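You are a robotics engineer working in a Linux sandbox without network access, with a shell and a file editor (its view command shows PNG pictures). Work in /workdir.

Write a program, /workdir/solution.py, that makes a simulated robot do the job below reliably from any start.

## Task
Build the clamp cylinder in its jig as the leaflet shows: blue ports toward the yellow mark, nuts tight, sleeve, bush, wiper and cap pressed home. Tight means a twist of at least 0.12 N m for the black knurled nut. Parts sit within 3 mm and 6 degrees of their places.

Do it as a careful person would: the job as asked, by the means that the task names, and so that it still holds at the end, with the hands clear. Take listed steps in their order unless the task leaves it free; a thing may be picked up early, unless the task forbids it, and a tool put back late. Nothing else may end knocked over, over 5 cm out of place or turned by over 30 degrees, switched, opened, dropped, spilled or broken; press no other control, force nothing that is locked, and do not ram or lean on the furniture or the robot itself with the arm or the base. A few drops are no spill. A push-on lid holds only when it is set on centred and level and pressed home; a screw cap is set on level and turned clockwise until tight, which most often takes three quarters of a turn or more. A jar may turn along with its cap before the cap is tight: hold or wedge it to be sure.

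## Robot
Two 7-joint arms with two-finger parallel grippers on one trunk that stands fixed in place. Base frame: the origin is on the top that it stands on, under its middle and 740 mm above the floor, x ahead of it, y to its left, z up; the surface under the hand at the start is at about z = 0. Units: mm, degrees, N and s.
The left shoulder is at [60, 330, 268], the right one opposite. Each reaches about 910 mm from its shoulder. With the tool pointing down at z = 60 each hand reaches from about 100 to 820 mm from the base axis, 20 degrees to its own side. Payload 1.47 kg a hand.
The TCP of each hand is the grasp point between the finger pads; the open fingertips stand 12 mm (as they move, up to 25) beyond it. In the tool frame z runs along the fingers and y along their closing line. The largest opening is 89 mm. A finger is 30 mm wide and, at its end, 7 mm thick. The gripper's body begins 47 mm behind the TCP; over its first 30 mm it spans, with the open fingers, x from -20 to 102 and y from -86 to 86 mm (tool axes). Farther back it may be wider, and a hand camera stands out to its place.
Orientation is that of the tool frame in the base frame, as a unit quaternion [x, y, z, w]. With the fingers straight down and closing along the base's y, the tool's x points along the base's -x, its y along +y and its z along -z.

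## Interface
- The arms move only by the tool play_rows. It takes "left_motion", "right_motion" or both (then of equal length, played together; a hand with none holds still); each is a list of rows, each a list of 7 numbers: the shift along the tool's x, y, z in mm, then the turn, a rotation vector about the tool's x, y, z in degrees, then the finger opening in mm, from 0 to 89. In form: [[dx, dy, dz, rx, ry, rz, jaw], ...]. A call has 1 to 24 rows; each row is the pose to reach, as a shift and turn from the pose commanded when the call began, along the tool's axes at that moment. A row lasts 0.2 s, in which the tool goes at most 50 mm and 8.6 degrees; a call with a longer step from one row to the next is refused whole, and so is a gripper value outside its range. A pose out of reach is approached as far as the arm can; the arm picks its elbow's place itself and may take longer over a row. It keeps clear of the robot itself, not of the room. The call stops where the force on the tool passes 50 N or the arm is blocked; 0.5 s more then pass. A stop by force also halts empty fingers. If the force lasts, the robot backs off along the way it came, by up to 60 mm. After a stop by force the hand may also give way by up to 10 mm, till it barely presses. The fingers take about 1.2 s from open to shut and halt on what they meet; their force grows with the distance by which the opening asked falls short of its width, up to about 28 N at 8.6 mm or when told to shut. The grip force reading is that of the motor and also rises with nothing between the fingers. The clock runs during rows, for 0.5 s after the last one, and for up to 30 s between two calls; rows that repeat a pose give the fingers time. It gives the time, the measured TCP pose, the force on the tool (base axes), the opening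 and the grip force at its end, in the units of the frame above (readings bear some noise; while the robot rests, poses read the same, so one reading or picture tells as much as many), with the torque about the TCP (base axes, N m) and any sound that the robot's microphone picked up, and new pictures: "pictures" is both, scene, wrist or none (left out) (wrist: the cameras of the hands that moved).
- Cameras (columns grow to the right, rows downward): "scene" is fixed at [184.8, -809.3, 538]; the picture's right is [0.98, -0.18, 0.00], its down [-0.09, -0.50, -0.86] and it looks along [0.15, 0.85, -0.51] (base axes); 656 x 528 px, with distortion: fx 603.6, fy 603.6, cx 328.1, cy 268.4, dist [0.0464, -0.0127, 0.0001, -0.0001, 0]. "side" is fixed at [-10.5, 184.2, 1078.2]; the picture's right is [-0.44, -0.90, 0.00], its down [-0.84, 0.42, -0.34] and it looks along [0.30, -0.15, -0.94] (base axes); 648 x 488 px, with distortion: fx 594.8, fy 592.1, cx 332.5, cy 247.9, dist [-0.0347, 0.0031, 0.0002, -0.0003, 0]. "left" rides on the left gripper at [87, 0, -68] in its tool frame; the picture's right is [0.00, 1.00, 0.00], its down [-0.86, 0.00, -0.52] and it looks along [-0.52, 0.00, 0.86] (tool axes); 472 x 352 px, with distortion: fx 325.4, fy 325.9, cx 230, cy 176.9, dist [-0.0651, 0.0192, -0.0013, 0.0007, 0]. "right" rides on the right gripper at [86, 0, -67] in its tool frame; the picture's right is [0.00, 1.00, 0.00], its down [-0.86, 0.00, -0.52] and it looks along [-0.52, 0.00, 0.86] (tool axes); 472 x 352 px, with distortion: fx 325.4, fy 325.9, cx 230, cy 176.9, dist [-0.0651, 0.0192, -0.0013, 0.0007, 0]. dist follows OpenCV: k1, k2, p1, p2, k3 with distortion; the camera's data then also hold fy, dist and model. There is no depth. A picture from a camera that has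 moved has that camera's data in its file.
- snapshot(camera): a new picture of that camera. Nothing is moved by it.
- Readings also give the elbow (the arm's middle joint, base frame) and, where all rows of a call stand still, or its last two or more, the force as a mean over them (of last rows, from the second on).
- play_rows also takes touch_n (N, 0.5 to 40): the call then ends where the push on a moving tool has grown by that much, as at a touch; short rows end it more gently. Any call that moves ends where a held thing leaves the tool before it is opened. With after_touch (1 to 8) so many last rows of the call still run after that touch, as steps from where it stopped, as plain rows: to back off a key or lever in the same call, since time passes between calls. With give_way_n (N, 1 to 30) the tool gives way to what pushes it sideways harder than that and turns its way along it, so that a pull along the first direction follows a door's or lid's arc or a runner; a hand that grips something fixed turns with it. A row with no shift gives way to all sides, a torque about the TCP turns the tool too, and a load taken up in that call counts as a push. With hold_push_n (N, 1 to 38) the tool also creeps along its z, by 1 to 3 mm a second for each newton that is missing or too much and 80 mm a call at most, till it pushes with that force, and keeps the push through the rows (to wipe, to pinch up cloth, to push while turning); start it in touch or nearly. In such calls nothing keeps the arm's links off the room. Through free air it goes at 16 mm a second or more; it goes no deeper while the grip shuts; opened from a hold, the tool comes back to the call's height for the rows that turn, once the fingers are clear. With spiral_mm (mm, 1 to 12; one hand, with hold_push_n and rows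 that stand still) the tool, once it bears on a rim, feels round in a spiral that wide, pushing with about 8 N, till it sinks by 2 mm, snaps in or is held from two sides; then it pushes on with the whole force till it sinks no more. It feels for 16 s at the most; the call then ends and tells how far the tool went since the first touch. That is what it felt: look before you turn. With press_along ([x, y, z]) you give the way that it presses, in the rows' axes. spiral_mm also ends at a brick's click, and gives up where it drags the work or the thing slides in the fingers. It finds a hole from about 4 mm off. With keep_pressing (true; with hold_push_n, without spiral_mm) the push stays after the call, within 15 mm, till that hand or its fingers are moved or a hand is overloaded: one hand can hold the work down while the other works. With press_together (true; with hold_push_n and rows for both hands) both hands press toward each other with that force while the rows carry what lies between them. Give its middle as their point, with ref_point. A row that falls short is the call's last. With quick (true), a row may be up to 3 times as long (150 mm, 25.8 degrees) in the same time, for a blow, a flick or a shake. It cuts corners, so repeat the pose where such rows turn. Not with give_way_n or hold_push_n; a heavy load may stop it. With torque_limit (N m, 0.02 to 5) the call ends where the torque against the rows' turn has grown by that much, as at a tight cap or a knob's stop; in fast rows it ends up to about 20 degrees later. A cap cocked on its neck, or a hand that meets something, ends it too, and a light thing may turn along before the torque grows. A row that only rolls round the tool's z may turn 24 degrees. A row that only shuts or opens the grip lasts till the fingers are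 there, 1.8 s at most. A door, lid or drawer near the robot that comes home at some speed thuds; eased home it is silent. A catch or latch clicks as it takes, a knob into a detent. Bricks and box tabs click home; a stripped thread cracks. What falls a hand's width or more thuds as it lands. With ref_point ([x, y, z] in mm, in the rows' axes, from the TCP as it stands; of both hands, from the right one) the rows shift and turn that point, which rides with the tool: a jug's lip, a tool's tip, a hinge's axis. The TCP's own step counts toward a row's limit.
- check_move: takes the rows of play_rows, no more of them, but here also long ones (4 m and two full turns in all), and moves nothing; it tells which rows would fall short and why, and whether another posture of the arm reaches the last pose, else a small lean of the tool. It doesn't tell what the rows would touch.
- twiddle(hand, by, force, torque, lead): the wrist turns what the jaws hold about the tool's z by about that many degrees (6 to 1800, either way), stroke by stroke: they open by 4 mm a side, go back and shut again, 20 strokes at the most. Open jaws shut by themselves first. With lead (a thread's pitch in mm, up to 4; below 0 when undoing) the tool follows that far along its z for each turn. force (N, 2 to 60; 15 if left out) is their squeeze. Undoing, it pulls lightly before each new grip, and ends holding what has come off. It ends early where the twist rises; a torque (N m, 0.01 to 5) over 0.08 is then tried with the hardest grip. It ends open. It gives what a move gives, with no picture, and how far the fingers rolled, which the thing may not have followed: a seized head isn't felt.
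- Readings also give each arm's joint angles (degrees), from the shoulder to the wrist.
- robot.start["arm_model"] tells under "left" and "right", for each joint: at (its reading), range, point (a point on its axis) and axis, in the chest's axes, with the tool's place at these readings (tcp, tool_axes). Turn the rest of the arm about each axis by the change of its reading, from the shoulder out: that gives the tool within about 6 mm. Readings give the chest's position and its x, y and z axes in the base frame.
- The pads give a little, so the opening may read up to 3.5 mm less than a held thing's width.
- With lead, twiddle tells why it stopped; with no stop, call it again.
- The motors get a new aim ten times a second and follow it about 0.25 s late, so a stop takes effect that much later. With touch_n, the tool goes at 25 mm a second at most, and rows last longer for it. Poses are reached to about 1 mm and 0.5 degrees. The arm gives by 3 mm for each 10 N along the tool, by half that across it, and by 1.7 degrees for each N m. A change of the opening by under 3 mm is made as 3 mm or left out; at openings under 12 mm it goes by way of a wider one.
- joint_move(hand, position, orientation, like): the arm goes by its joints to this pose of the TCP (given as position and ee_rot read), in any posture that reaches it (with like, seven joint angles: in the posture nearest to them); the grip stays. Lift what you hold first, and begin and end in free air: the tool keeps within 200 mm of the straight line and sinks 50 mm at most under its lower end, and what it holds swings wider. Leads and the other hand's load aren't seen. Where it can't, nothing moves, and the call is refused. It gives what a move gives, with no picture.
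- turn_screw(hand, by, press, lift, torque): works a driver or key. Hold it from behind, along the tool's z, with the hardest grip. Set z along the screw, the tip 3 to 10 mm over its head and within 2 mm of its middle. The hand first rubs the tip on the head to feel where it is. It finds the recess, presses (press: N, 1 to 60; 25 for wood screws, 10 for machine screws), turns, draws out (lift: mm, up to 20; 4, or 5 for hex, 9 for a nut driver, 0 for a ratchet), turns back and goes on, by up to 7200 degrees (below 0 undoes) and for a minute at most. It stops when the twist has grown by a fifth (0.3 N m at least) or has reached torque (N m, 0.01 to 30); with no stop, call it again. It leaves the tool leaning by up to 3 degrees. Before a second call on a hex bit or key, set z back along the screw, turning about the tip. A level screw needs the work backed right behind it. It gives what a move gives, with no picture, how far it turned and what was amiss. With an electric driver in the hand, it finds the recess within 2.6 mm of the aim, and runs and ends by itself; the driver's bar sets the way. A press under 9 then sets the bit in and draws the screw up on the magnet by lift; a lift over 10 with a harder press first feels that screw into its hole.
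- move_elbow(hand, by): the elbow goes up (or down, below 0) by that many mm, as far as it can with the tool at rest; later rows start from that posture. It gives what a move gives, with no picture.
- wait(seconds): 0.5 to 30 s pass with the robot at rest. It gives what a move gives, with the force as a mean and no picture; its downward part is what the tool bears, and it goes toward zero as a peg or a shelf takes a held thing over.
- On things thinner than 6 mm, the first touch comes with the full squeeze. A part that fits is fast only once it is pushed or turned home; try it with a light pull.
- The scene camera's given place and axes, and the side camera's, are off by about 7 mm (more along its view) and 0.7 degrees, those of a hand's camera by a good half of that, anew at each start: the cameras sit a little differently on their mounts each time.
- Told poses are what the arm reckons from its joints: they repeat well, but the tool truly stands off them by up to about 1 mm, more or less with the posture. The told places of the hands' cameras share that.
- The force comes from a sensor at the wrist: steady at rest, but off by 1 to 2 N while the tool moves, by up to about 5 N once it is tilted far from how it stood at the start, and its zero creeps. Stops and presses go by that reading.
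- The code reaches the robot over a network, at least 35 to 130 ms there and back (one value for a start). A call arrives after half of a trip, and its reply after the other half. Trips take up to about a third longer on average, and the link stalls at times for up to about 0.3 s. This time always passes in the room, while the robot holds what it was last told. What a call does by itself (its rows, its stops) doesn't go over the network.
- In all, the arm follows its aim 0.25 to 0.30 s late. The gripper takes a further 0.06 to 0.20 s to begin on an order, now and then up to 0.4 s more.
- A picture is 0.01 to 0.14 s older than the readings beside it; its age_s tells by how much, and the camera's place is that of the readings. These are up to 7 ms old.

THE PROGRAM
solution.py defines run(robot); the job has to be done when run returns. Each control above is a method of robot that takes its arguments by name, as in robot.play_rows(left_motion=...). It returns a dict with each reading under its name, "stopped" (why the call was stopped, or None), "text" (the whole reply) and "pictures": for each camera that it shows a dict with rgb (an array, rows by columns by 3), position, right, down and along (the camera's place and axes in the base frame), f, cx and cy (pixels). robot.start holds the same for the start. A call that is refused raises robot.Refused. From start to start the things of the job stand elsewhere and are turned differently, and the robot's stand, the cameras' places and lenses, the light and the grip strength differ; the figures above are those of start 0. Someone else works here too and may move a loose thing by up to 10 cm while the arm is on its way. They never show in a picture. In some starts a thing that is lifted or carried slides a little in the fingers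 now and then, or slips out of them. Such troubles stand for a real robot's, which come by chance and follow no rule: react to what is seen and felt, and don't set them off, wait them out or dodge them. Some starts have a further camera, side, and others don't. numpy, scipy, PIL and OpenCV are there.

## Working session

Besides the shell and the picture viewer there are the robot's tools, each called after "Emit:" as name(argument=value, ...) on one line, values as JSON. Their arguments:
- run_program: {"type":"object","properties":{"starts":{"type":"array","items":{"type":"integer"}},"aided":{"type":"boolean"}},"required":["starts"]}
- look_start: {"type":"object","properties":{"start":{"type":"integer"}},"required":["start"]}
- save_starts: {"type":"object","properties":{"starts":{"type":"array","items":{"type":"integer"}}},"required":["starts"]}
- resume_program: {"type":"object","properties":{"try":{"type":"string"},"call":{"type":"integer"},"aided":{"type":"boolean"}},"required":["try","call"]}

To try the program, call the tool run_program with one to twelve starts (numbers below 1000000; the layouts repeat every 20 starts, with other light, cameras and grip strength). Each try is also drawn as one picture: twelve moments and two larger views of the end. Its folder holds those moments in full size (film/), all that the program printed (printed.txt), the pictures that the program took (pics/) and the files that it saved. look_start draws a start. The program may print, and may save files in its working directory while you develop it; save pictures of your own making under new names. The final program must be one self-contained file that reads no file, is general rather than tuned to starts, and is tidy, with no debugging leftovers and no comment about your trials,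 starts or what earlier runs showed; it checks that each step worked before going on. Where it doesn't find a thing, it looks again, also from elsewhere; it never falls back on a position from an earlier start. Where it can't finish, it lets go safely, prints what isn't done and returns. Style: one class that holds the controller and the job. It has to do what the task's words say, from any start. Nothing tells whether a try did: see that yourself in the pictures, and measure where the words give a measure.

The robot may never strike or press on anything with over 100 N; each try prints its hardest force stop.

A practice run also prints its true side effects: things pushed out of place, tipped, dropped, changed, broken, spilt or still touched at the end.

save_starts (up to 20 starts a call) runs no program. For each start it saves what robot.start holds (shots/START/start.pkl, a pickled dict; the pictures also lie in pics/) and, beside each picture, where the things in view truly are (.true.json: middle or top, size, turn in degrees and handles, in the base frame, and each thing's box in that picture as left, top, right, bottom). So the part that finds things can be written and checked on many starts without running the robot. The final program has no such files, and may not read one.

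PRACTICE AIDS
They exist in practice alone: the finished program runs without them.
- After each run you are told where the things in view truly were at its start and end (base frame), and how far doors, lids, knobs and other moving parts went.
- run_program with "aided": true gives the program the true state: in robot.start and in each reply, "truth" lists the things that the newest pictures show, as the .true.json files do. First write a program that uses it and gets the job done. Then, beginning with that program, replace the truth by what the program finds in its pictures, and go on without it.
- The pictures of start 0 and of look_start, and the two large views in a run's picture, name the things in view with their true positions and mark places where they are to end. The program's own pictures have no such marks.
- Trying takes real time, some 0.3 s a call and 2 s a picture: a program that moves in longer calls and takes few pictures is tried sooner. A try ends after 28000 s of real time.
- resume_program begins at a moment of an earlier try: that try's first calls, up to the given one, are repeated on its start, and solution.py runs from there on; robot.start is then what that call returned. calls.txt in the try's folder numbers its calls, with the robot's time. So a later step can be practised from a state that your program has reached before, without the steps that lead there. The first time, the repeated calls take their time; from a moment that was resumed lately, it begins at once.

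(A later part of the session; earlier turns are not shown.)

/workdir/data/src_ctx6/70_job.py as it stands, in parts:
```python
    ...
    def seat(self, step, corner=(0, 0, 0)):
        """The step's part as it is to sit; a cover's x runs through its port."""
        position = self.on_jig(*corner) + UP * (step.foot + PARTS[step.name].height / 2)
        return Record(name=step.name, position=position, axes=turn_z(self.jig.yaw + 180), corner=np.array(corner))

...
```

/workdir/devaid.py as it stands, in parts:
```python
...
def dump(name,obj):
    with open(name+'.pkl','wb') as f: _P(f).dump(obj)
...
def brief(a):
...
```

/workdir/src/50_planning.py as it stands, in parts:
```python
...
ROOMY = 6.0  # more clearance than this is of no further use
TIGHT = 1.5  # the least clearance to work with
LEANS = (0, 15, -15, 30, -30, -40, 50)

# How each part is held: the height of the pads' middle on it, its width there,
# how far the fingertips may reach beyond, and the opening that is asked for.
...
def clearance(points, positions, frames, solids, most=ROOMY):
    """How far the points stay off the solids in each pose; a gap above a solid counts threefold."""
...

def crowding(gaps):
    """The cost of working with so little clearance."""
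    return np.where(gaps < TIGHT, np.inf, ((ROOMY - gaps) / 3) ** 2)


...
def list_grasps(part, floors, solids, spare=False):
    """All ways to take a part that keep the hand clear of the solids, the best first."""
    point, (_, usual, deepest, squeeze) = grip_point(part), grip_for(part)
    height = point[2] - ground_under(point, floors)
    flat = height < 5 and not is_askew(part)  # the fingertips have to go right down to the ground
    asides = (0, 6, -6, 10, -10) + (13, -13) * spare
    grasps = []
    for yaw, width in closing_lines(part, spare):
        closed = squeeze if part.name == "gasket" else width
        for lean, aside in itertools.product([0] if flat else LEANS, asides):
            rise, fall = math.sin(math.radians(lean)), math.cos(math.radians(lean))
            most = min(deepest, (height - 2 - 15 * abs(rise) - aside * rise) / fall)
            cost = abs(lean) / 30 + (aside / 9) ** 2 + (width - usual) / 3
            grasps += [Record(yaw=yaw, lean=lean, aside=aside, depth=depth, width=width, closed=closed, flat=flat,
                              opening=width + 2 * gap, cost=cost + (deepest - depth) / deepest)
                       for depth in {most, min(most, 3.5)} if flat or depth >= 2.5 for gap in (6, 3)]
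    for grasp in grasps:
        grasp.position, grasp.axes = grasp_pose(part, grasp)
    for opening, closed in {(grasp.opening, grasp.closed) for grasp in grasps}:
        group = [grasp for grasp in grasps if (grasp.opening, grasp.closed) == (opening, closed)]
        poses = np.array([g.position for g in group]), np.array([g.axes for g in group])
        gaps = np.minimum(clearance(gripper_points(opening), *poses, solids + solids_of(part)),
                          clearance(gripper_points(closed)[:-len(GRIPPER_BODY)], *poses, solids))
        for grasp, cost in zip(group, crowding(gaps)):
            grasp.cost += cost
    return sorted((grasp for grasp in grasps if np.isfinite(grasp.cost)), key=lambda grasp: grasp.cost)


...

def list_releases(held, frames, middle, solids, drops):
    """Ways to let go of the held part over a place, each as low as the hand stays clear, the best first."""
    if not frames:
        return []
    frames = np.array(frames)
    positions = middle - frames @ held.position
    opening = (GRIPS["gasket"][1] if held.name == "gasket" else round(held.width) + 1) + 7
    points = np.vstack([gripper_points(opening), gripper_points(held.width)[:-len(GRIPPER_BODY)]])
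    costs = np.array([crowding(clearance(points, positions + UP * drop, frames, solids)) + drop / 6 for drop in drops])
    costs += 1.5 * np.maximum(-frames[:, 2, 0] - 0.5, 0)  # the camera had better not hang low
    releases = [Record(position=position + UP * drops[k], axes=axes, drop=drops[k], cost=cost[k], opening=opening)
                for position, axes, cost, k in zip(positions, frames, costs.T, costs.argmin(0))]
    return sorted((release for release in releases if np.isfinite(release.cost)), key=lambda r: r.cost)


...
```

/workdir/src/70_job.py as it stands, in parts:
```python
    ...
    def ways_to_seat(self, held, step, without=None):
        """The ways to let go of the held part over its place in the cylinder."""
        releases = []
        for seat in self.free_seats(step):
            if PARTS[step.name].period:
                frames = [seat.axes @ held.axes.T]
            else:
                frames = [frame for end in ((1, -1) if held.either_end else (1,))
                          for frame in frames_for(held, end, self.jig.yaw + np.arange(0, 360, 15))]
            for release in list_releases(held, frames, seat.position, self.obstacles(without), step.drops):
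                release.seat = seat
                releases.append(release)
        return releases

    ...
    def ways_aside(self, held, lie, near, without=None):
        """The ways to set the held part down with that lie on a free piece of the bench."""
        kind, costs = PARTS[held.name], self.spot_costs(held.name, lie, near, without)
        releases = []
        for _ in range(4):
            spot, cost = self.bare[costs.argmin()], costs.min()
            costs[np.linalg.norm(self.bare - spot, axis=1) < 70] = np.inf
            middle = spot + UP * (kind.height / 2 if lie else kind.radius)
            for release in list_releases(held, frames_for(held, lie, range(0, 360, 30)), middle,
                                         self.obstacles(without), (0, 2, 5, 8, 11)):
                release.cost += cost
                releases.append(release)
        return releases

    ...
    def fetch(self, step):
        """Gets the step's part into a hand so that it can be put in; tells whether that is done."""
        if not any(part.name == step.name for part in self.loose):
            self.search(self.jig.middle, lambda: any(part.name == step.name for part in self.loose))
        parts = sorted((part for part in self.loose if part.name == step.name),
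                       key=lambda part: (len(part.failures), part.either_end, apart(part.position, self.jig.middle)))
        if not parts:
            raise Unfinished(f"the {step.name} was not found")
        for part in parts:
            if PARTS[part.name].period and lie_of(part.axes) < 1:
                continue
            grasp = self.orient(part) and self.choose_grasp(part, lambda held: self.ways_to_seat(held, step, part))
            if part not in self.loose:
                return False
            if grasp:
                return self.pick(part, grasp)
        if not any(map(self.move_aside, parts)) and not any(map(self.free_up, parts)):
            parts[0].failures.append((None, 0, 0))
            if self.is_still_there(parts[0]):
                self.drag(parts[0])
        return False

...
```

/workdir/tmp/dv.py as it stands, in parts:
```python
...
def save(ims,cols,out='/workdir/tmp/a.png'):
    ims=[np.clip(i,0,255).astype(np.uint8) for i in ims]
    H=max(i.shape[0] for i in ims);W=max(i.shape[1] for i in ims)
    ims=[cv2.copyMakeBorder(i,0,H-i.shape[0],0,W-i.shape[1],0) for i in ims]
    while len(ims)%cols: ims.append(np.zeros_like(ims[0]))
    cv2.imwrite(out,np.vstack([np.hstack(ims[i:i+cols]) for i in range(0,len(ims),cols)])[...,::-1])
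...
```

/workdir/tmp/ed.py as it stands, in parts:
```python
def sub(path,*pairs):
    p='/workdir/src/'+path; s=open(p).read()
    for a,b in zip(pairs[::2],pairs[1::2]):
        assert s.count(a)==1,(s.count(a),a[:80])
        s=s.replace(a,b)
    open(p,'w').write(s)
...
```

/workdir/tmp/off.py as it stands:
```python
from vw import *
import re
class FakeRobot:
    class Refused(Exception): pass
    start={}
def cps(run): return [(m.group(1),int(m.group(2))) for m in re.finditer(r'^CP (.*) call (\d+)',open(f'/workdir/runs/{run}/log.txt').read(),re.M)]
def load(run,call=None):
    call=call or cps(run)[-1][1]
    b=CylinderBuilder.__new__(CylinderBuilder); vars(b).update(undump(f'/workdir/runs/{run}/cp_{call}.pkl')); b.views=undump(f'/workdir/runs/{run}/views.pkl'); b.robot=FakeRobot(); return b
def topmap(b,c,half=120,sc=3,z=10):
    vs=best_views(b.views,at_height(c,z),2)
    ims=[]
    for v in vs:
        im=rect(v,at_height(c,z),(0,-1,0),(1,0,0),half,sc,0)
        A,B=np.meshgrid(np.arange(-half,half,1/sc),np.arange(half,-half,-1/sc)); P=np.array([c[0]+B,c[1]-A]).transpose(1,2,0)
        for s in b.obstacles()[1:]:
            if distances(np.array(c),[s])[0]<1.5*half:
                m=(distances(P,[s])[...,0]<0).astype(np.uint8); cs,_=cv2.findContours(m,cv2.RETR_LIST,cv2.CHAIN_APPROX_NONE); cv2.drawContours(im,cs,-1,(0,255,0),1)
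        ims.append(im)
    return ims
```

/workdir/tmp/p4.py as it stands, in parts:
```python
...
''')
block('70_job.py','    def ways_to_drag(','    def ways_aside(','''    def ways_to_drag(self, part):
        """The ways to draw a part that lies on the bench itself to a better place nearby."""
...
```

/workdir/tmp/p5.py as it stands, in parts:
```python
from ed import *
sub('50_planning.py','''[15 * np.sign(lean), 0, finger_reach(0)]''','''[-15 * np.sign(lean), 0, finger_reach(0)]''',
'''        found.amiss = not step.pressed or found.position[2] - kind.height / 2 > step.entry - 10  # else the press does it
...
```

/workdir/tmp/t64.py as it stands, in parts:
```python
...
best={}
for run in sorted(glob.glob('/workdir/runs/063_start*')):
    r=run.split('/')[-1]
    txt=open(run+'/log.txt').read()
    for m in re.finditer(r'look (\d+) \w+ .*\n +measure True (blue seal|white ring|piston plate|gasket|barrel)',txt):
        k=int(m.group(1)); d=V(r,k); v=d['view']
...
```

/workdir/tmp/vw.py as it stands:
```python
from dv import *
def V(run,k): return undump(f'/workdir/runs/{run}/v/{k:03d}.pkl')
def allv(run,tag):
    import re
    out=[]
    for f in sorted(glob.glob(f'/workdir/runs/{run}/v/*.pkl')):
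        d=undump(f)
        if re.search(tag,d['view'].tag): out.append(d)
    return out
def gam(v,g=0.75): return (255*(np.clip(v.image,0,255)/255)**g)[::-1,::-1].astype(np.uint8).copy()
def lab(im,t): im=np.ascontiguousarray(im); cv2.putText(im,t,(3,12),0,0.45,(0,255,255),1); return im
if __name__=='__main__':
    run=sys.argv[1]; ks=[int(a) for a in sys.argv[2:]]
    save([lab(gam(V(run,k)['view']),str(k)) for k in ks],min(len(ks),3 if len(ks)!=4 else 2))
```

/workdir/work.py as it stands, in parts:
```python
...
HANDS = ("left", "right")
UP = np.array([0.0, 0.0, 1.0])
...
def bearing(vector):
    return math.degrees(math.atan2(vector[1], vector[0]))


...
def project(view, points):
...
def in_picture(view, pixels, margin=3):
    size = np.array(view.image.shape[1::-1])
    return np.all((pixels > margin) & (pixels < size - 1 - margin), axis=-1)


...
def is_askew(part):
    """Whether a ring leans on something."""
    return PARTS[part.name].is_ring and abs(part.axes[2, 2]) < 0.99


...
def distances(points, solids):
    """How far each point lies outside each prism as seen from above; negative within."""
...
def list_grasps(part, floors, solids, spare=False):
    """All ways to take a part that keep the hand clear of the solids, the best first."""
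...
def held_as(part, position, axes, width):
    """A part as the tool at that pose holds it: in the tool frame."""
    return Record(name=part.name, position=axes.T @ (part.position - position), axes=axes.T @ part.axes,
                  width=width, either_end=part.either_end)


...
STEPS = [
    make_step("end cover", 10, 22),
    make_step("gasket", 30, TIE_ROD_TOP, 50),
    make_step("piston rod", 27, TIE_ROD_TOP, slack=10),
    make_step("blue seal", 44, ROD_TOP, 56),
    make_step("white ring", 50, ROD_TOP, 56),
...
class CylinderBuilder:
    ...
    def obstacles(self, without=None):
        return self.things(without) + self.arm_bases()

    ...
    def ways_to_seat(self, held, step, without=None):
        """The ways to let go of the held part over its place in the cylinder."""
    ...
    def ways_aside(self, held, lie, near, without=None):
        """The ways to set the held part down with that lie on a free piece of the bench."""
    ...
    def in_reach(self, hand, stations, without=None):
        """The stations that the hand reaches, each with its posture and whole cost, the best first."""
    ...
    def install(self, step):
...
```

```bash
cd /workdir; for d in runs/063_start*; do echo -n "$(basename $d): "; awk '/^install\(/{ if(name!="" && (inj>0||f>2)) printf "%s[%d inj,%d tries] ", name, inj, f; name=$0; sub(/^install\(/,"",name); sub(/\).*/,"",name); inj=0; f=0} /INJECTED/{inj++} /^  fetch\(/{f++} END{printf "%s[%d,%d]\n",name,inj,f}' $d/log.txt; done
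```

```text
063_start20: end cover[1 inj,2 tries] gasket[1 inj,3 tries] piston rod[1 inj,4 tries] blue seal[1 inj,3 tries] white ring[2 inj,4 tries] barrel[1 inj,2 tries] gasket[1 inj,14 tries] bush[1 inj,4 tries] wiper[1 inj,2 tries] cap[2 inj,4 tries] nut[1 inj,3 tries] nut[1 inj,3 tries] nut[0,2]
063_start21: piston rod[1 inj,2 tries] white ring[1 inj,3 tries] sleeve[1 inj,2 tries] barrel[1 inj,4 tries] gasket[1 inj,3 tries] rod cover[1 inj,2 tries] bush[1 inj,2 tries] wiper[1 inj,3 tries] cap[1 inj,3 tries] nut[1 inj,5 tries] nut[1 inj,2 tries] nut[1 inj,3 tries] nut[0,2]
063_start22: end cover[2 inj,4 tries] piston rod[1 inj,2 tries] blue seal[1 inj,2 tries] piston plate[1 inj,2 tries] sleeve[1 inj,3 tries] barrel[1 inj,5 tries] wiper[1 inj,2 tries] cap[1 inj,2 tries] nut[2 inj,5 tries] nut[1,4]
063_start23: end cover[1 inj,4 tries] gasket[1 inj,2 tries] piston rod[1 inj,2 tries] blue seal[1 inj,2 tries] white ring[1 inj,3 tries] piston plate[1 inj,2 tries] gasket[1 inj,2 tries] bush[1 inj,3 tries] wiper[1 inj,2 tries] cap[1 inj,3 tries] nut[1 inj,2 tries] nut[1 inj,3 tries] nut[0,2]
063_start26: piston rod[1 inj,2 tries] sleeve[1 inj,2 tries] gasket[1 inj,2 tries] rod cover[1 inj,2 tries] bush[1 inj,2 tries] wiper[1 inj,2 tries] cap[1 inj,2 tries] nut[1 inj,3 tries] nut[1 inj,2 tries] nut[1,4]
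063_start30: end cover[1 inj,2 tries] gasket[1 inj,2 tries] blue seal[1 inj,2 tries] piston plate[2 inj,3 tries] barrel[1 inj,2 tries] rod cover[1 inj,2 tries] wiper[1 inj,2 tries] cap[1 inj,3 tries] nut[2 inj,4 tries] nut[1 inj,3 tries] nut[0 inj,3 tries] nut[1,8]
063_start31: end cover[1,6]
063_start32: end cover[1 inj,3 tries] gasket[1 inj,2 tries] piston rod[1 inj,3 tries] blue seal[1 inj,3 tries] white ring[1 inj,9 tries] piston plate[1 inj,2 tries] barrel[1 inj,2 tries] rod cover[1 inj,2 tries] wiper[2 inj,5 tries] cap[1 inj,3 tries] nut[1 inj,2 tries] nut[1 inj,3 tries] nut[1 inj,2 tries] nut[0,1]
063_start35: gasket[1 inj,2 tries] piston rod[1 inj,5 tries] blue seal[1 inj,3 tries] white ring[1 inj,2 tries] barrel[1 inj,4 tries] gasket[1 inj,10 tries] rod cover[1 inj,2 tries] bush[1 inj,2 tries] cap[1 inj,2 tries] nut[1 inj,3 tries] nut[2,5]
063_start37: end cover[1,7]
063_start38: gasket[1 inj,2 tries] piston rod[1 inj,2 tries] blue seal[1 inj,2 tries] sleeve[1 inj,2 tries] barrel[1 inj,4 tries] gasket[0 inj,14 tries] rod cover[1 inj,2 tries] bush[2 inj,3 tries] cap[1 inj,2 tries] nut[1 inj,3 tries] nut[2 inj,5 tries] nut[1,4]
063_start39: end cover[1 inj,2 tries] gasket[1 inj,2 tries] piston rod[1 inj,2 tries] blue seal[1 inj,7 tries] white ring[1 inj,3 tries] piston plate[1 inj,5 tries] sleeve[2 inj,14 tries] barrel[1 inj,2 tries] gasket[1 inj,3 tries] wiper[1 inj,2 tries] cap[1 inj,6 tries] nut[1 inj,3 tries] nut[1 inj,2 tries] nut[1,5]
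```

```bash
cd /workdir/tmp; cat > t66.py <<'E'
from off import *
run='063_start20'
d=V(run,90); 
call=[c for n,c in cps(run) if n=='gasket'][1]
b=load(run,call); b.loose,b.built=d['loose'],d['built']
p=[x for x in b.loose if x.name=='gasket'][0]
print(p.position,p.axes[:,2],is_askew(p))
for s in b.obstacles(p):
    if distances(p.position,[s])[0]<40: print(np.array(s).round(1))
for spare in (False,True):
    g=list_grasps(p,b.furniture.floors,b.obstacles(p),spare); print(spare,len(g),[brief(x) for x in g[:5]])
    for h in HANDS: print(h,len(b.in_reach(h,g,p)))
if g:
    held=held_as(p,g[0].position,g[0].axes,g[0].closed); print(held.axes[:,2]); print(len(b.ways_aside(held,1,p.position,p)))
save([gam(d['view'])]+topmap(b,p.position,70,3,24),3)
E
python3 t66.py; cd ..; for d in runs/05[3689]* runs/062* runs/063*; do grep -A1 "^  insert(" $d/log.txt | grep -B1 "^    put_aside" | grep insert | sed "s|^|$(basename $d)|"; done
```

```text
[387.72 460.15  25.16] [0.16 0.02 0.99] True
[   0    0    0 5000 5000    0    0    0]
[ 361.4  415.8 -101.1   85.   135.     0.     0.    18. ]
[ 374.5  456.5 -101.1    6.    28.     0.    18.    26. ]
False 0 []
left 0
right 0
True 0 []
left 0
right 0
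053_start40  insert(piston rod) t207
053_start41  insert(gasket) t185
056_start52  insert(nut) t1118
058_start60  insert(piston rod) t154
058_start60  insert(nut) t955
058_start60  insert(nut) t1099
059_start61  insert(gasket) t149
059_start61  insert(gasket) t177
059_start61  insert(gasket) t210
059_start61  insert(gasket) t239
059_start61  insert(gasket) t271
059_start62  insert(nut) t862
059_start67  insert(gasket) t148
062_start86  insert(gasket) t162
062_start87  insert(gasket) t145
062_start87  insert(gasket) t169
063_start20  insert(gasket) t151
063_start20  insert(gasket) t184
063_start20  insert(piston rod) t290
063_start21  insert(gasket) t161
063_start22  insert(piston rod) t275
063_start32  insert(gasket) t268
063_start32  insert(nut) t1826
063_start38  insert(nut) t2789
```

View /workdir/tmp/a.png

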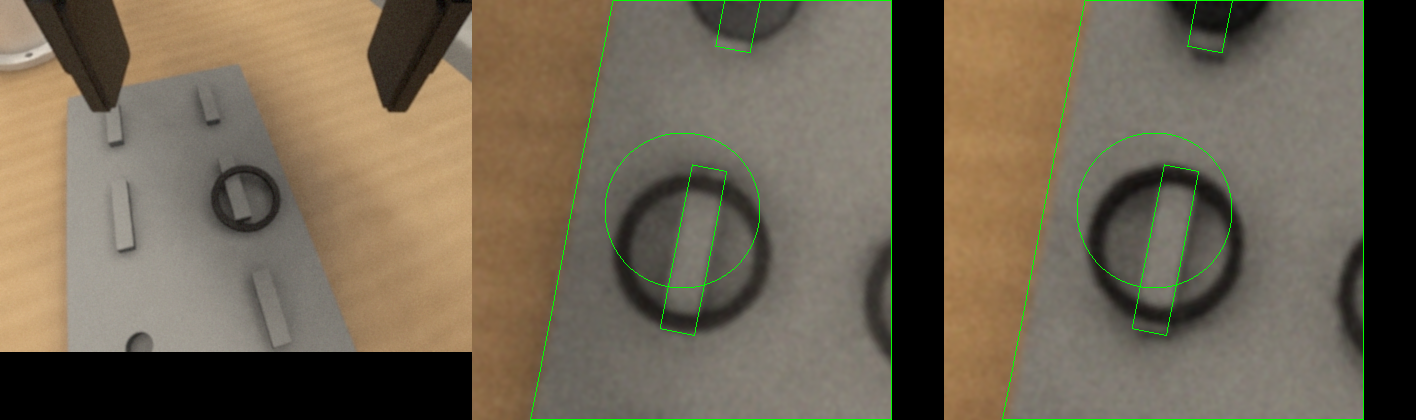

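```bash
cd /workdir/tmp; cat > t67.py <<'E'
from off import *
import work
run='059_start61'
call=[c for n,c in cps(run) if n=='gasket'][0]
b=load(run,call)
p=[x for x in b.loose if x.name=='gasket'][0]
g=list_grasps(p,b.furniture.floors,b.obstacles(p))[0]
print(brief(g))
for dx in (0,0.3,0.6,1,1.5):
  for rz in (0,0.7):
    held=held_as(p,g.position,g.axes@Rotation.from_euler('y',rz,degrees=True).as_matrix(),27.2); held.position[0]=dx; held.position[1]=0
    w=b.ways_to_seat(held,STEPS[1]); print(dx,rz,len(w),[(round(bearing(x.axes[:,0])),x.drop,round(x.cost,1)) for x in w[:6]],[len(b.in_reach(h,w)) for h in HANDS])
print(b.built[0].position,b.jig.middle,b.jig.yaw)
E
python3 t67.py; cd ..; sed -n 1,290p src/60_class.py
```

```text
grasp( yaw165 lean0 aside0 d7.5 o64 c0.2)
0 0 4 [(-90, 34, np.float32(7.4)), (90, 34, np.float32(7.4)), (180, 34, np.float32(7.4)), (0, 34, np.float32(7.4))] [4, 4]
0 0.7 4 [(180, 50, np.float32(10.6)), (0, 50, np.float32(10.6)), (-90, 50, np.float32(10.6)), (90, 50, np.float32(10.6))] [4, 4]
0.3 0 4 [(180, 34, np.float32(7.7)), (0, 34, np.float32(7.7)), (-90, 34, np.float32(7.7)), (90, 34, np.float32(7.7))] [4, 4]
0.3 0.7 0 [] [0, 0]
0.6 0 0 [] [0, 0]
0.6 0.7 0 [] [0, 0]
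1 0 0 [] [0, 0]
1 0.7 0 [] [0, 0]
1.5 0 0 [] [0, 0]
1.5 0.7 0 [] [0, 0]
[350.52 199.53  68.5 ] [350.52 199.53   0.  ] -0.016215045003012303
class Unfinished(Exception):
    """A step that could not be done."""


class Lost(Exception):
    """The part has left the fingers."""


class CylinderBuilder:
    """The controller of both arms, and the job."""

    def __init__(self, robot):
        self.robot = robot
        self.state = dict(robot.start)
        self.arms = {hand: self.arm_model(hand) for hand in HANDS}
        self.aim = {hand: self.pose(hand) for hand in HANDS}
        self.jaw = dict.fromkeys(HANDS, OPEN)
        self.parked = set()
        self.refused = {hand: np.zeros((0, 7)) for hand in HANDS}  # postures that an arm did not get to
        self.mount = {hand: np.zeros(6) for hand in HANDS}
        self.balance = {}
        self.jig = None
        self.jig_by = {}  # the jig's middle as each hand's camera sees it
        self.views = []  # the first pictures of the bench
        self.first_places = {}  # for each name, the solids of its parts as they lay then
        self.furniture = Record(floors=[], solids=[], spots=[], leaflets=[])
        self.bare = np.zeros((0, 3))  # points at which the bench was seen to be bare
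        self.loose, self.built, self.held = [], [], None
        self.unseen = None  # a part that did not show in the cylinder and is being looked for
        self.snaps, self.done, self.doubts = 0, 0, []

    def arm_model(self, hand):
        model = self.robot.start["arm_model"][hand]
        return Record(at=np.array(model["at"]), range=np.array(model["range"]),
                      point=np.array(model["point"]), axis=np.array([unit(a) for a in model["axis"]]),
                      tcp=np.array(model["tcp"]), tool=np.array(model["tool_axes"]).T,
                      chest=np.array(self.robot.start["chest position"]))

    # ------------------------------------------------------------ readings

    def call(self, control, **arguments):
        reply = getattr(self.robot, control)(**arguments)
        self.state.update(reply)
        self.snaps += "snap" in str(reply.get("heard", ""))
        held = self.held
        if held and ("left the tool" in str(reply["stopped"]) or self.opening(held.hand) < held.width - 4):
            self.aim[held.hand] = self.pose(held.hand)
            raise Lost
        return reply

    def pose(self, hand):
        return (np.array(self.state[f"{hand}_position"], float),
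                Rotation.from_quat(self.state[f"{hand}_ee_rot"]).as_matrix())

    def force(self, hand):
        return np.array(self.state[f"{hand}_force"], float)

    def opening(self, hand):
        return self.state[f"{hand}_grip_width"]

    # ------------------------------------------------------------ motion

    def play(self, hand, poses, **options):
        """Takes the tool through the poses; tells whether it got to the last one."""
        for first in range(0, len(poses), 24):
            batch = poses[first:first + 24]
            origin, axes = self.aim[hand]
            rows = [[*(axes.T @ (p - origin)).tolist(),
                     *Rotation.from_matrix(axes.T @ r).as_rotvec(degrees=True).tolist(), self.jaw[hand]]
                    for p, r in batch]
            reply = self.call("play_rows", **{f"{hand}_motion": rows}, **options)
            position, reached = self.pose(hand)
            miss = Rotation.from_matrix(reached.T @ batch[-1][1]).magnitude()
            slack = 6 + np.linalg.norm(self.force(hand))
            if reply["stopped"] or np.linalg.norm(position - batch[-1][0]) > slack or miss > 0.07:
                self.aim[hand] = (position, batch[-1][1] if miss < 0.015 else reached)
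                return False
            self.aim[hand] = batch[-1]
        return True

    def move(self, hand, position=None, axes=None, step=40.0, **options):
        """A straight move, `step` mm to the row."""
        start, start_axes = self.aim[hand]
        shift = np.zeros(3) if position is None else np.asarray(position, float) - start
        turn = np.zeros(3) if axes is None else Rotation.from_matrix(start_axes.T @ axes).as_rotvec()
        count = max(1, math.ceil(np.linalg.norm(shift) / step), math.ceil(np.linalg.norm(turn) / 0.14))
        shares = np.arange(1, count + 1) / count
        return self.play(hand, [(start + s * shift, start_axes @ Rotation.from_rotvec(s * turn).as_matrix())
                                for s in shares], **options)

    def shift(self, hand, by, **options):
        return self.move(hand, self.aim[hand][0] + by, **options)

    def feel(self, hand, position, limit=4.0, step=4.0):
        """A slow move that ends at a touch; tells whether the way was free."""
        rest = self.force(hand)
        for _ in range(6):
            if self.move(hand, position, step=step, touch_n=limit):
                return np.linalg.norm(self.force(hand) - rest) < limit + 1
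            if not self.state["stopped"]:
                break
            self.shift(hand, min(1.0, np.linalg.norm(position - self.aim[hand][0]))
                       * unit(position - self.aim[hand][0]))
            if np.linalg.norm(self.force(hand) - rest) > min(0.5 * limit, 2.0):
                break
        return False

    def grip(self, hand, opening):
        self.jaw[hand] = float(np.clip(opening, 0, OPEN))
        self.move(hand)

    def posture(self, hand):
        return np.array(self.state[f"{hand}_joint angles"], float)

    def carried(self, hand):
        """Points on the hand and on what it holds, in the tool frame."""
        points = gripper_points(self.jaw[hand])
        if self.held and self.held.hand == hand:
            kind = PARTS[self.held.name]
            hull = cylinder(1.4 * kind.radius, -kind.height / 2, kind.height / 2, 12)
            points = np.vstack([points, hull @ self.held.axes.T + self.held.position])
        return points

    def high_over(self, hand, position, axes, posture):
        """A place over the given one from which the arm can swing across everything, and its posture."""
        tallest = max([130] + [solid[7] for part in self.loose + self.built for solid in solids_of(part)])
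        height = max(position[2], tallest + 55 - (self.carried(hand) @ axes[2]).min())
        inward = heading(bearing(self.arms[hand].point[0] - position))
        tops = np.array([at_height(position, height) + pull * inward for pull in (0, 30, 60, 100, 150, -60)])
        angles, costs, _ = postures_for(self.arms[hand], tops, np.array([axes] * len(tops)), [posture] * len(tops))
        first = np.argmax(np.isfinite(costs))
        return tops[first], angles[first]

    def rise(self, hand):
        position, axes = self.aim[hand]
        top, _ = self.high_over(hand, position, axes, self.posture(hand))
        if apart(top, position) > 1:
            self.move(hand, at_height(position, min(top[2], position[2] + 80)))
        if top[2] > position[2] + 1:
            self.move(hand, top)

    def joint_move(self, hand, position, axes, posture):
        try:
            self.call("joint_move", hand=hand, position=np.asarray(position, float).tolist(),
                      orientation=Rotation.from_matrix(axes).as_quat().tolist(), like=posture.tolist())
        except self.robot.Refused:
            return False
        arrived = np.linalg.norm(self.pose(hand)[0] - position) < 5
        self.aim[hand] = (np.asarray(position, float), axes) if arrived else self.pose(hand)
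        return arrived

    def swing(self, hand, position, axes, posture, detours=2):
        """A move by the joints high over the bench, by a detour where the direct way is not open."""
        arm = self.arms[hand]
        path = np.linspace(self.posture(hand), posture, 17)
        _, _, places, frames = forward_kinematics(arm, path)
        gaps = clearance(self.carried(hand), places, frames, self.obstacles(), 30)
        if gaps.min() >= min(gaps[0], gaps[-1], 25) - 2 and self.joint_move(hand, position, axes, posture):
            return True
        if detours == 0:
            return False
        out = places[8] - at_height(arm.point[0], places[8, 2])
        via = at_height(arm.point[0], max(places[8, 2], 360)) + unit(out) * np.clip(np.linalg.norm(out), 300, 440)
        angles, costs, _ = inverse_kinematics(arm, via[None], frames[8:9], path[8:9])
        via, angles = (via, angles[0]) if np.isfinite(costs[0]) else (places[8], path[8])
        return (self.swing(hand, via, frames[8], angles, detours - 1)
                and self.swing(hand, position, axes, posture, detours - 1))

    def come_down(self, hand, position, axes, posture):
        """Brings the tool to a pose from above; tells whether it got there."""
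        other = HANDS[1 - HANDS.index(hand)]
        if other not in self.parked:
            self.park(other)
        self.parked.discard(hand)
        self.rise(hand)
        top, high_posture = self.high_over(hand, position, axes, posture)
        if self.swing(hand, top, axes, high_posture) and (np.linalg.norm(top - position) < 1
                                                          or self.move(hand, position)):
            return True
        self.refused[hand] = np.vstack([self.refused[hand], posture])
        return False

    def doubt(self, hand, posture):
        """An extra cost for a posture like those that the arm did not get to."""
        return 4 * ramp(np.abs(self.refused[hand] - posture).max(1), 60, 15).sum()

    def go_over(self, options, height):
        """Brings a hand to `height(option)` over the best option that it gets to; gives that one, or None."""
        options = list(options)
        for _ in range(min(len(options), 6)):
            option = min(options, key=lambda option: option.cost + self.doubt(option.hand, option.posture))
            options.remove(option)
            if self.come_down(option.hand, option.position + UP * height(option), option.axes, option.posture):
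                return option
        return None

    def park(self, hand):
        """Takes a hand out of the way, high up at its own side."""
        self.rise(hand)
        arm = self.arms[hand]
        side = np.sign(arm.point[0, 1])
        for azimuth in (50, 30, 70, 10):
            position = at_height(arm.point[0], 330) + 320 * heading(side * azimuth)
            axes = tool_axes(side * (azimuth + 60))
            if self.swing(hand, position, axes, inverse_kinematics(arm, position[None], axes[None])[0][0]):
                break
        self.parked.add(hand)

    # ------------------------------------------------------------ looking

    def view_of(self, picture, camera):
        """A picture, colour-balanced and with its camera's true place."""
        view = make_view(picture, camera)
        colour = bench_colour(view)
        if colour is not None:
            tint = self.balance.get(camera, WOOD / colour)
            self.balance[camera] = (tint * WOOD.sum() / (tint @ colour)).astype(np.float32)
        view.image *= self.balance.get(camera, 1.0)
        if camera in HANDS:
            view.tool, view.opening = self.pose(camera), self.opening(camera)
            view.told_origin = view.tool[0] + view.tool[1] @ CAMERA_PLACE
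            remount(view, self.mount[camera])
        view.blocked = finger_mask(view)
        return view

    def look(self, camera):
        return self.view_of(self.robot.snapshot(camera=camera)["pictures"][camera], camera)

    def look_at(self, point, distance, hands=HANDS, leans=(31, 15, 0, -15), yaws=None):
        """A picture of the point from about that far, by whichever hand and turn suits best."""
        options = []
        for hand in hands:
            turns = [(yaw, lean) for yaw in (range(0, 360, 15) if yaws is None else yaws) for lean in leans]
            frames = np.array([tool_axes(*turn) for turn in turns])
            positions = point - frames @ (CAMERA_PLACE + distance * CAMERA_AIM)
            angles, costs, _ = postures_for(self.arms[hand], positions, frames)
            costs += np.abs(angles - self.posture(hand)).max(1) / 300 + 0.3 * (hand in self.parked)
            costs[clearance(gripper_points(OPEN), positions, frames, self.obstacles(), 30) < 25] = np.inf
            costs += [abs(lean - leans[0]) / 40 for _, lean in turns]
            options += [Record(hand=hand, cost=cost, position=position, axes=axes, posture=posture)
                        for cost, position, axes, posture in zip(costs, positions, frames, angles) if np.isfinite(cost)]
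        option = self.go_over(options, lambda _: 0)
        if option is None:
            return None
        if self.jaw[option.hand] < OPEN:
            self.grip(option.hand, OPEN)
        return self.look(option.hand)

    def find_jig(self):
        """The jig's rough place, from the pictures of the start or else by searching the bench."""
        sightings = [spot_jig(self.view_of(picture, camera))
                     for camera, picture in self.robot.start["pictures"].items()]
        places = [(380, 100), (380, -150), (380, 350), (600, 0), (380, -400), (200, 0)]
        while True:
            score, middle, yaw = max(sightings, key=lambda s: s[0])
            if score > 0.6:
                view = self.look_at(at_height(middle, JIG_TOP), 380)
                score, middle, yaw = spot_jig(view) if view else (0, None, None)
                if score > 0.7:
                    self.jig = Record(middle=middle, yaw=yaw)
                    return view
            if not places:
                raise Unfinished("the jig was not found")
            view = self.look_at(at_height(places.pop(0), 0), 430)
            sightings = [spot_jig(view) if view else (0, None, None)]

    def on_jig(self, x, y, z=0.0):
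        """A point given in the jig's own axes; the yellow mark lies toward its -x."""
        return self.jig.middle + turn_z(self.jig.yaw) @ [x, y, z]

    def survey(self):
        """Pictures of the whole bench round the jig, and closer ones of the jig by each hand."""
        views = [self.find_jig()]
        spots = [self.on_jig(x, y) for x in (-140, 110) for y in (-340, -115, 115, 340)]
        for hand in sorted(HANDS, key=lambda h: h in self.parked):
            shoulder, other = (self.arms[h].point[0] for h in (hand, HANDS[1 - HANDS.index(hand)]))
            base_yaw = bearing(self.jig.middle - shoulder) + np.sign(shoulder[1]) * 95
            for turn, lean, distance in ((-45, 0, 290), (0, 31, 280), (45, 10, 290)):
                views.append(self.look_at(self.on_jig(-10, 0, JIG_TOP), distance, [hand], (lean, lean - 10),
                                          base_yaw + turn + np.array([0, 10, -10])))
            own = [spot for spot in spots if apart(spot, shoulder) <= apart(spot, other)]
            for spot in sorted(own, key=lambda s: abs(s[1] - self.jig.middle[1])):
                views.append(self.look_at(spot, 420, [hand]) or self.look_at(spot, 520))
        views = [view for view in views if view]
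        found = [calibrate([view for view in views if view.camera == hand], self.jig) for hand in HANDS]
        self.mount = {hand: mount for hand, (mount, _, _) in zip(HANDS, found)}
        self.jig_by = {hand: middle for hand, (_, middle, _) in zip(HANDS, found)}
        self.jig = Record(middle=(found[0][1] + found[1][1]) / 2, yaw=(found[0][2] + found[1][2]) / 2)
        return views
```

```bash
cd /workdir/tmp; python3 - <<'E'
from ed import *
sub('50_planning.py','''TIGHT = 1.5  # the least clearance to work with
''','''TIGHT = 1.5  # the least clearance to plan with
SNUG = 0.2  # the least clearance to feel the way with, where nothing else is left
''','''def crowding(gaps):
    """The cost of working with so little clearance."""
    return np.where(gaps < TIGHT, np.inf, ((ROOMY - gaps) / 3) ** 2)
''','''def crowding(gaps, least=TIGHT):
    """The cost of working with so little clearance."""
    return np.where(gaps < least, np.inf, ((ROOMY - gaps) / 3) ** 2 + 10 * np.maximum(TIGHT - gaps, 0))
''','''        for grasp, cost in zip(group, crowding(gaps)):
''','''        for grasp, cost in zip(group, crowding(gaps, SNUG if NO_GRASP in part.failures else TIGHT)):
''','''def list_releases(held, frames, middle, solids, drops):
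''','''def list_releases(held, frames, middle, solids, drops, least):
''','''    costs = np.array([crowding(clearance(points, positions + UP * drop, frames, solids)) + drop / 6 for drop in drops])
''','''    costs = np.array([crowding(clearance(points, positions + UP * drop, frames, solids), least) + drop / 6
                      for drop in drops])
''','''LEANS = (0, 15, -15, 30, -30, -40, 50)
''','''LEANS = (0, 15, -15, 30, -30, -40, 50)
NO_GRASP = (None, 0, 0)  # among a part's failures (hand, yaw, lean): no grasp was found
''')
sub('70_job.py','''            for release in list_releases(held, frames, seat.position, self.obstacles(without), step.drops):
''','''            for release in list_releases(held, frames, seat.position, self.obstacles(without), step.drops,
                                         SNUG if held is self.held else TIGHT):
''','''                                         self.obstacles(without), (0, 2, 5, 8, 11)):
''','''                                         self.obstacles(without), (0, 2, 5, 8, 11),
                                         SNUG if held is self.held else TIGHT):
''','''parts[0].failures.append((None, 0, 0))''','''parts[0].failures.append(NO_GRASP)''')
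E
cd ..; python3 build.py; python3 tmp/lint.py; cd tmp; sed -i 's/^print(brief(g))/print(brief(g))/; s/    w=b.ways_to_seat/    b.held=held; w=b.ways_to_seat/' t67.py; python3 t67.py; sed -i 's/^print(p.position,p.axes/p.failures.append(NO_GRASP); print(p.position,p.axes/' t66.py; python3 t66.py; cat ../src/35_fit.py; grep -n "def outline" -A60 ../src/30_camera.py
```

```text
2304 lines
undefined set()
self.? set()
unused set() set()
long []
grasp( yaw165 lean0 aside0 d7.5 o64 c0.2)
0 0 4 [(-90, 34, np.float32(7.4)), (90, 34, np.float32(7.4)), (180, 34, np.float32(7.4)), (0, 34, np.float32(7.4))] [4, 4]
0 0.7 4 [(-90, 38, np.float32(10.0)), (90, 38, np.float32(10.0)), (180, 38, np.float32(10.0)), (0, 38, np.float32(10.0))] [4, 4]
0.3 0 4 [(180, 34, np.float32(7.7)), (0, 34, np.float32(7.7)), (-90, 34, np.float32(7.7)), (90, 34, np.float32(7.7))] [4, 4]
0.3 0.7 4 [(-90, 38, np.float32(13.3)), (90, 38, np.float32(13.3)), (0, 38, np.float32(13.3)), (180, 38, np.float32(13.3))] [4, 4]
0.6 0 4 [(90, 34, np.float32(8.8)), (-90, 34, np.float32(8.8)), (180, 34, np.float32(8.8)), (0, 34, np.float32(8.8))] [4, 4]
0.6 0.7 4 [(180, 36, np.float32(16.6)), (-90, 36, np.float32(16.6)), (0, 36, np.float32(16.6)), (90, 36, np.float32(16.6))] [4, 4]
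1 0 4 [(-90, 34, np.float32(13.2)), (90, 34, np.float32(13.2)), (180, 34, np.float32(13.2)), (0, 34, np.float32(13.2))] [4, 4]
1 0.7 4 [(0, 36, np.float32(20.8)), (-90, 36, np.float32(20.8)), (90, 36, np.float32(20.8)), (180, 36, np.float32(20.8))] [4, 4]
1.5 0 4 [(-90, 34, np.float32(18.8)), (90, 34, np.float32(18.8)), (180, 34, np.float32(18.8)), (0, 34, np.float32(18.8))] [4, 4]
1.5 0.7 0 [] [0, 0]
[350.52 199.53  68.5 ] [350.52 199.53   0.  ] -0.016215045003012303
[387.72 460.15  25.16] [0.16 0.02 0.99] True
[   0    0    0 5000 5000    0    0    0]
[ 361.4  415.8 -101.1   85.   135.     0.     0.    18. ]
[ 374.5  456.5 -101.1    6.    28.     0.    18.    26. ]
False 0 []
left 0
right 0
True 92 ['grasp( yaw-14 lean0 aside13 d5.2 o64 c12.9)', 'grasp( yaw-14 lean0 aside13 d5.2 o58 c12.9)', 'grasp( yaw166 lean0 aside-13 d5.2 o64 c12.9)', 'grasp( yaw166 lean0 aside-13 d5.2 o58 c12.9)', 'grasp( yaw-14 lean0 aside13 d3.5 o64 c13.1)']
left 92
right 0
[-0.15  0.06 -0.99]
44
def fit(views, bodies, position, axes, spread, reaches=(6, 3, 2), least=8.0, tolerance=0.9):
    """The pose at which the bodies' outlines best match the pictures' edges.

    `spread` tells how far the guess may be off: along x, y and z, and in turns about them.
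    """
    spread = np.maximum(np.array(spread, float), 1e-3)

    def pose(x):
        return position + x[:3], Rotation.from_rotvec(x[3:], degrees=True).as_matrix() @ axes

    def errors(x, matches, scale):
        shape = placed(bodies, *pose(x * spread))
        return np.concatenate([soften(edge_errors(view, shape, match), scale)
                               for view, match in zip(views, matches)] + [x])

    x = np.zeros(6)
    for reach in reaches:
        matches = [match_edges(view, placed(bodies, *pose(x * spread)), reach, least) for view in views]
        x = least_squares(errors, x, args=(matches, max(0.5, reach / 5)), max_nfev=6).x
    shape = placed(bodies, *pose(x * spread))
    close = sum(np.sum(np.abs(edge_errors(view, shape, match)) < tolerance) for view, match in zip(views, matches))
    seen = sum(match.seen for match in matches)
    position, axes = pose(x * spread)
    return Record(position=position, axes=axes, match=close / (seen + 5), seen=seen,
                  tilt=math.degrees(math.acos(np.clip(axes[2, 2], -1, 1))))


def turned(*profile, count=40):
    """A convex body of revolution from (radius, height) pairs."""
    return np.vstack([circle(radius, z, count) for radius, z in profile])


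107:def outline(view, corners, gap=3.0):
108-    """Points along the silhouette of a convex body, with their outward normals in the picture.
109-
110-    Each point is given as (corner, next corner, share of the way between them).
111-    """
112-    pixels = project(view, corners)
113-    first = cv2.convexHull(pixels.astype(np.float32), returnPoints=False).ravel()
114-    second = np.roll(first, -1)
115-    sides = pixels[second] - pixels[first]
116-    lengths = np.linalg.norm(sides, axis=1) + 1e-9
117-    ends = np.r_[0, np.cumsum(lengths)]
118-    along = np.arange(gap / 2, ends[-1], gap)
119-    side = np.searchsorted(ends, along) - 1
120-    normals = np.c_[sides[:, 1], -sides[:, 0]] / lengths[:, None]
121-    normals *= np.sign(np.sum(normals * (pixels[first] - pixels.mean(0))))
122-    return first[side], second[side], (along - ends[side]) / lengths[side], normals[side]
123-
124-
125-def find_edges(view, pixels, normals, contrast, reach):
126-    """Offset and strength of the best edge along each normal.
127-
128-    `contrast` weighs the colour inside against that outside; None takes any change.
129-    """
130-    steps = np.arange(-reach - 1.5, reach + 1.6, 0.5)
131-    profile = sample(view.image, pixels[:, None] + steps[:, None] * normals[:, None])
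132-    change = (profile[:, :-4] + profile[:, 1:-3] - profile[:, 3:-1] - profile[:, 4:]) / 2
133-    change = np.linalg.norm(change, axis=2) / 1.7 if contrast is None else change @ np.array(contrast)
134-    steps = steps[2:-2]
135-    best = np.argmax((change * (1 - 0.4 * (steps / reach) ** 2))[:, 1:-1], axis=1) + 1
136-    before, peak, after = (change[np.arange(len(best)), best + k] for k in (-1, 0, 1))
137-    fine = np.clip(0.5 * (before - after) / np.minimum(before - 2 * peak + after, -1e-6), -1, 1)
138-    is_peak = (peak >= before - 1) & (peak >= after - 1)
139-    return steps[best] + 0.5 * fine, np.where(is_peak, peak, 0)
140-
141-
142-def match_edges(view, bodies, reach, least=8.0, gap=2.5, ignore_fingers=True):
143-    """Pairs the outlines of (corners, contrast) bodies with the picture's edges near them."""
144-    columns, base, seen = [], 0, 0
145-    for corners, contrast in bodies:
146-        first, second, share, normals = outline(view, corners, gap)
147-        pixels = project(view, corners[first] + share[:, None] * (corners[second] - corners[first]))
148-        visible = in_picture(view, pixels)
149-        if ignore_fingers:
150-            visible &= sample(view.blocked, pixels) == 0
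151-        offsets, strengths = find_edges(view, pixels, normals, contrast, reach)
152-        keep = visible & (strengths > least)
153-        columns.append([a[keep] for a in (first + base, second + base, share, normals,
154-                                          pixels + offsets[:, None] * normals, strengths)])
155-        base, seen = base + len(corners), seen + visible.sum()
156-    first, second, share, normals, targets, strengths = map(np.concatenate, zip(*columns))
157-    return Record(first=first, second=second, share=share[:, None], normals=normals, targets=targets,
158-                  strengths=strengths, seen=seen)
159-
160-
161-def edge_errors(view, bodies, match):
162-    corners = np.vstack([corners for corners, _ in bodies])
163-    points = corners[match.first] + match.share * (corners[match.second] - corners[match.first])
164-    return np.sum((project(view, points) - match.targets) * match.normals, axis=1)
165-
166-
167-def placed(bodies, position, axes):
```

```bash
cd /workdir/tmp; cat > t68.py <<'E'
from off import *
import time,pickle
# fallen end cover cases: (run, view numbers)
cases={}
for run in ['053_start40','059_start64']+[r.split('/')[-1] for r in sorted(glob.glob('/workdir/runs/063_start*'))]:
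    txt=open(f'/workdir/runs/{run}/log.txt').read()
    a=txt.index('install(end cover)'); b=txt.find('install(gasket)'); seg=txt[a:b if b>0 else None]
    if 'LOST' not in seg: continue
    for k in map(int,re.findall(r'look (\d+) ',seg[seg.index('LOST'):])[:22]):
        v=V(run,k)['view']
        T=[t for t in v.truth or [] if t['name']=='end cover']
        if T and T[0]['tilt']>30 and in_picture(v,project(v,np.array(T[0]['centre'],float))[None],20)[0]:
            cases.setdefault(run,[]).append((k,v.tag.split('/')[-2:],T[0]['centre'],T[0]['tilt']))
for r,c in cases.items(): print(r,c)
pickle.dump(cases,open('/workdir/data/covers.pkl','wb'))
E
python3 t68.py
```

```text
063_start23 [(22, ['search', 'look_at'], [167.0, 399.0, 37.0], 82), (23, ['look_closer', 'look_at'], [167.0, 399.0, 37.0], 82), (24, ['look_closer', 'look_at'], [167.0, 399.0, 37.0], 82), (25, ['search', 'look_at'], [207.0, 352.0, 27.0], 92), (26, ['look_closer', 'look_at'], [207.0, 352.0, 27.0], 92), (27, ['move_aside', 'pick'], [207.0, 352.0, 27.0], 92), (28, ['move_aside', 'pick'], [207.0, 352.0, 27.0], 92)]
063_start31 [(23, ['search', 'look_at'], [308.0, 138.0, 49.0], 67), (28, ['search', 'look_at'], [308.0, 138.0, 49.0], 67), (32, ['search', 'look_at'], [308.0, 138.0, 49.0], 67)]
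063_start32 [(23, ['search', 'look_at'], [344.0, -47.0, 27.0], 92), (24, ['search', 'look_at'], [344.0, -47.0, 27.0], 92), (25, ['look_closer', 'look_at'], [344.0, -47.0, 27.0], 92), (26, ['move_aside', 'pick'], [344.0, -47.0, 27.0], 92), (27, ['move_aside', 'pick'], [344.0, -47.0, 27.0], 92)]
063_start37 [(22, ['search', 'look_at'], [349.0, 433.0, 54.0], 73), (23, ['search', 'look_at'], [349.0, 433.0, 54.0], 73), (31, ['search', 'look_at'], [349.0, 433.0, 54.0], 73)]
```

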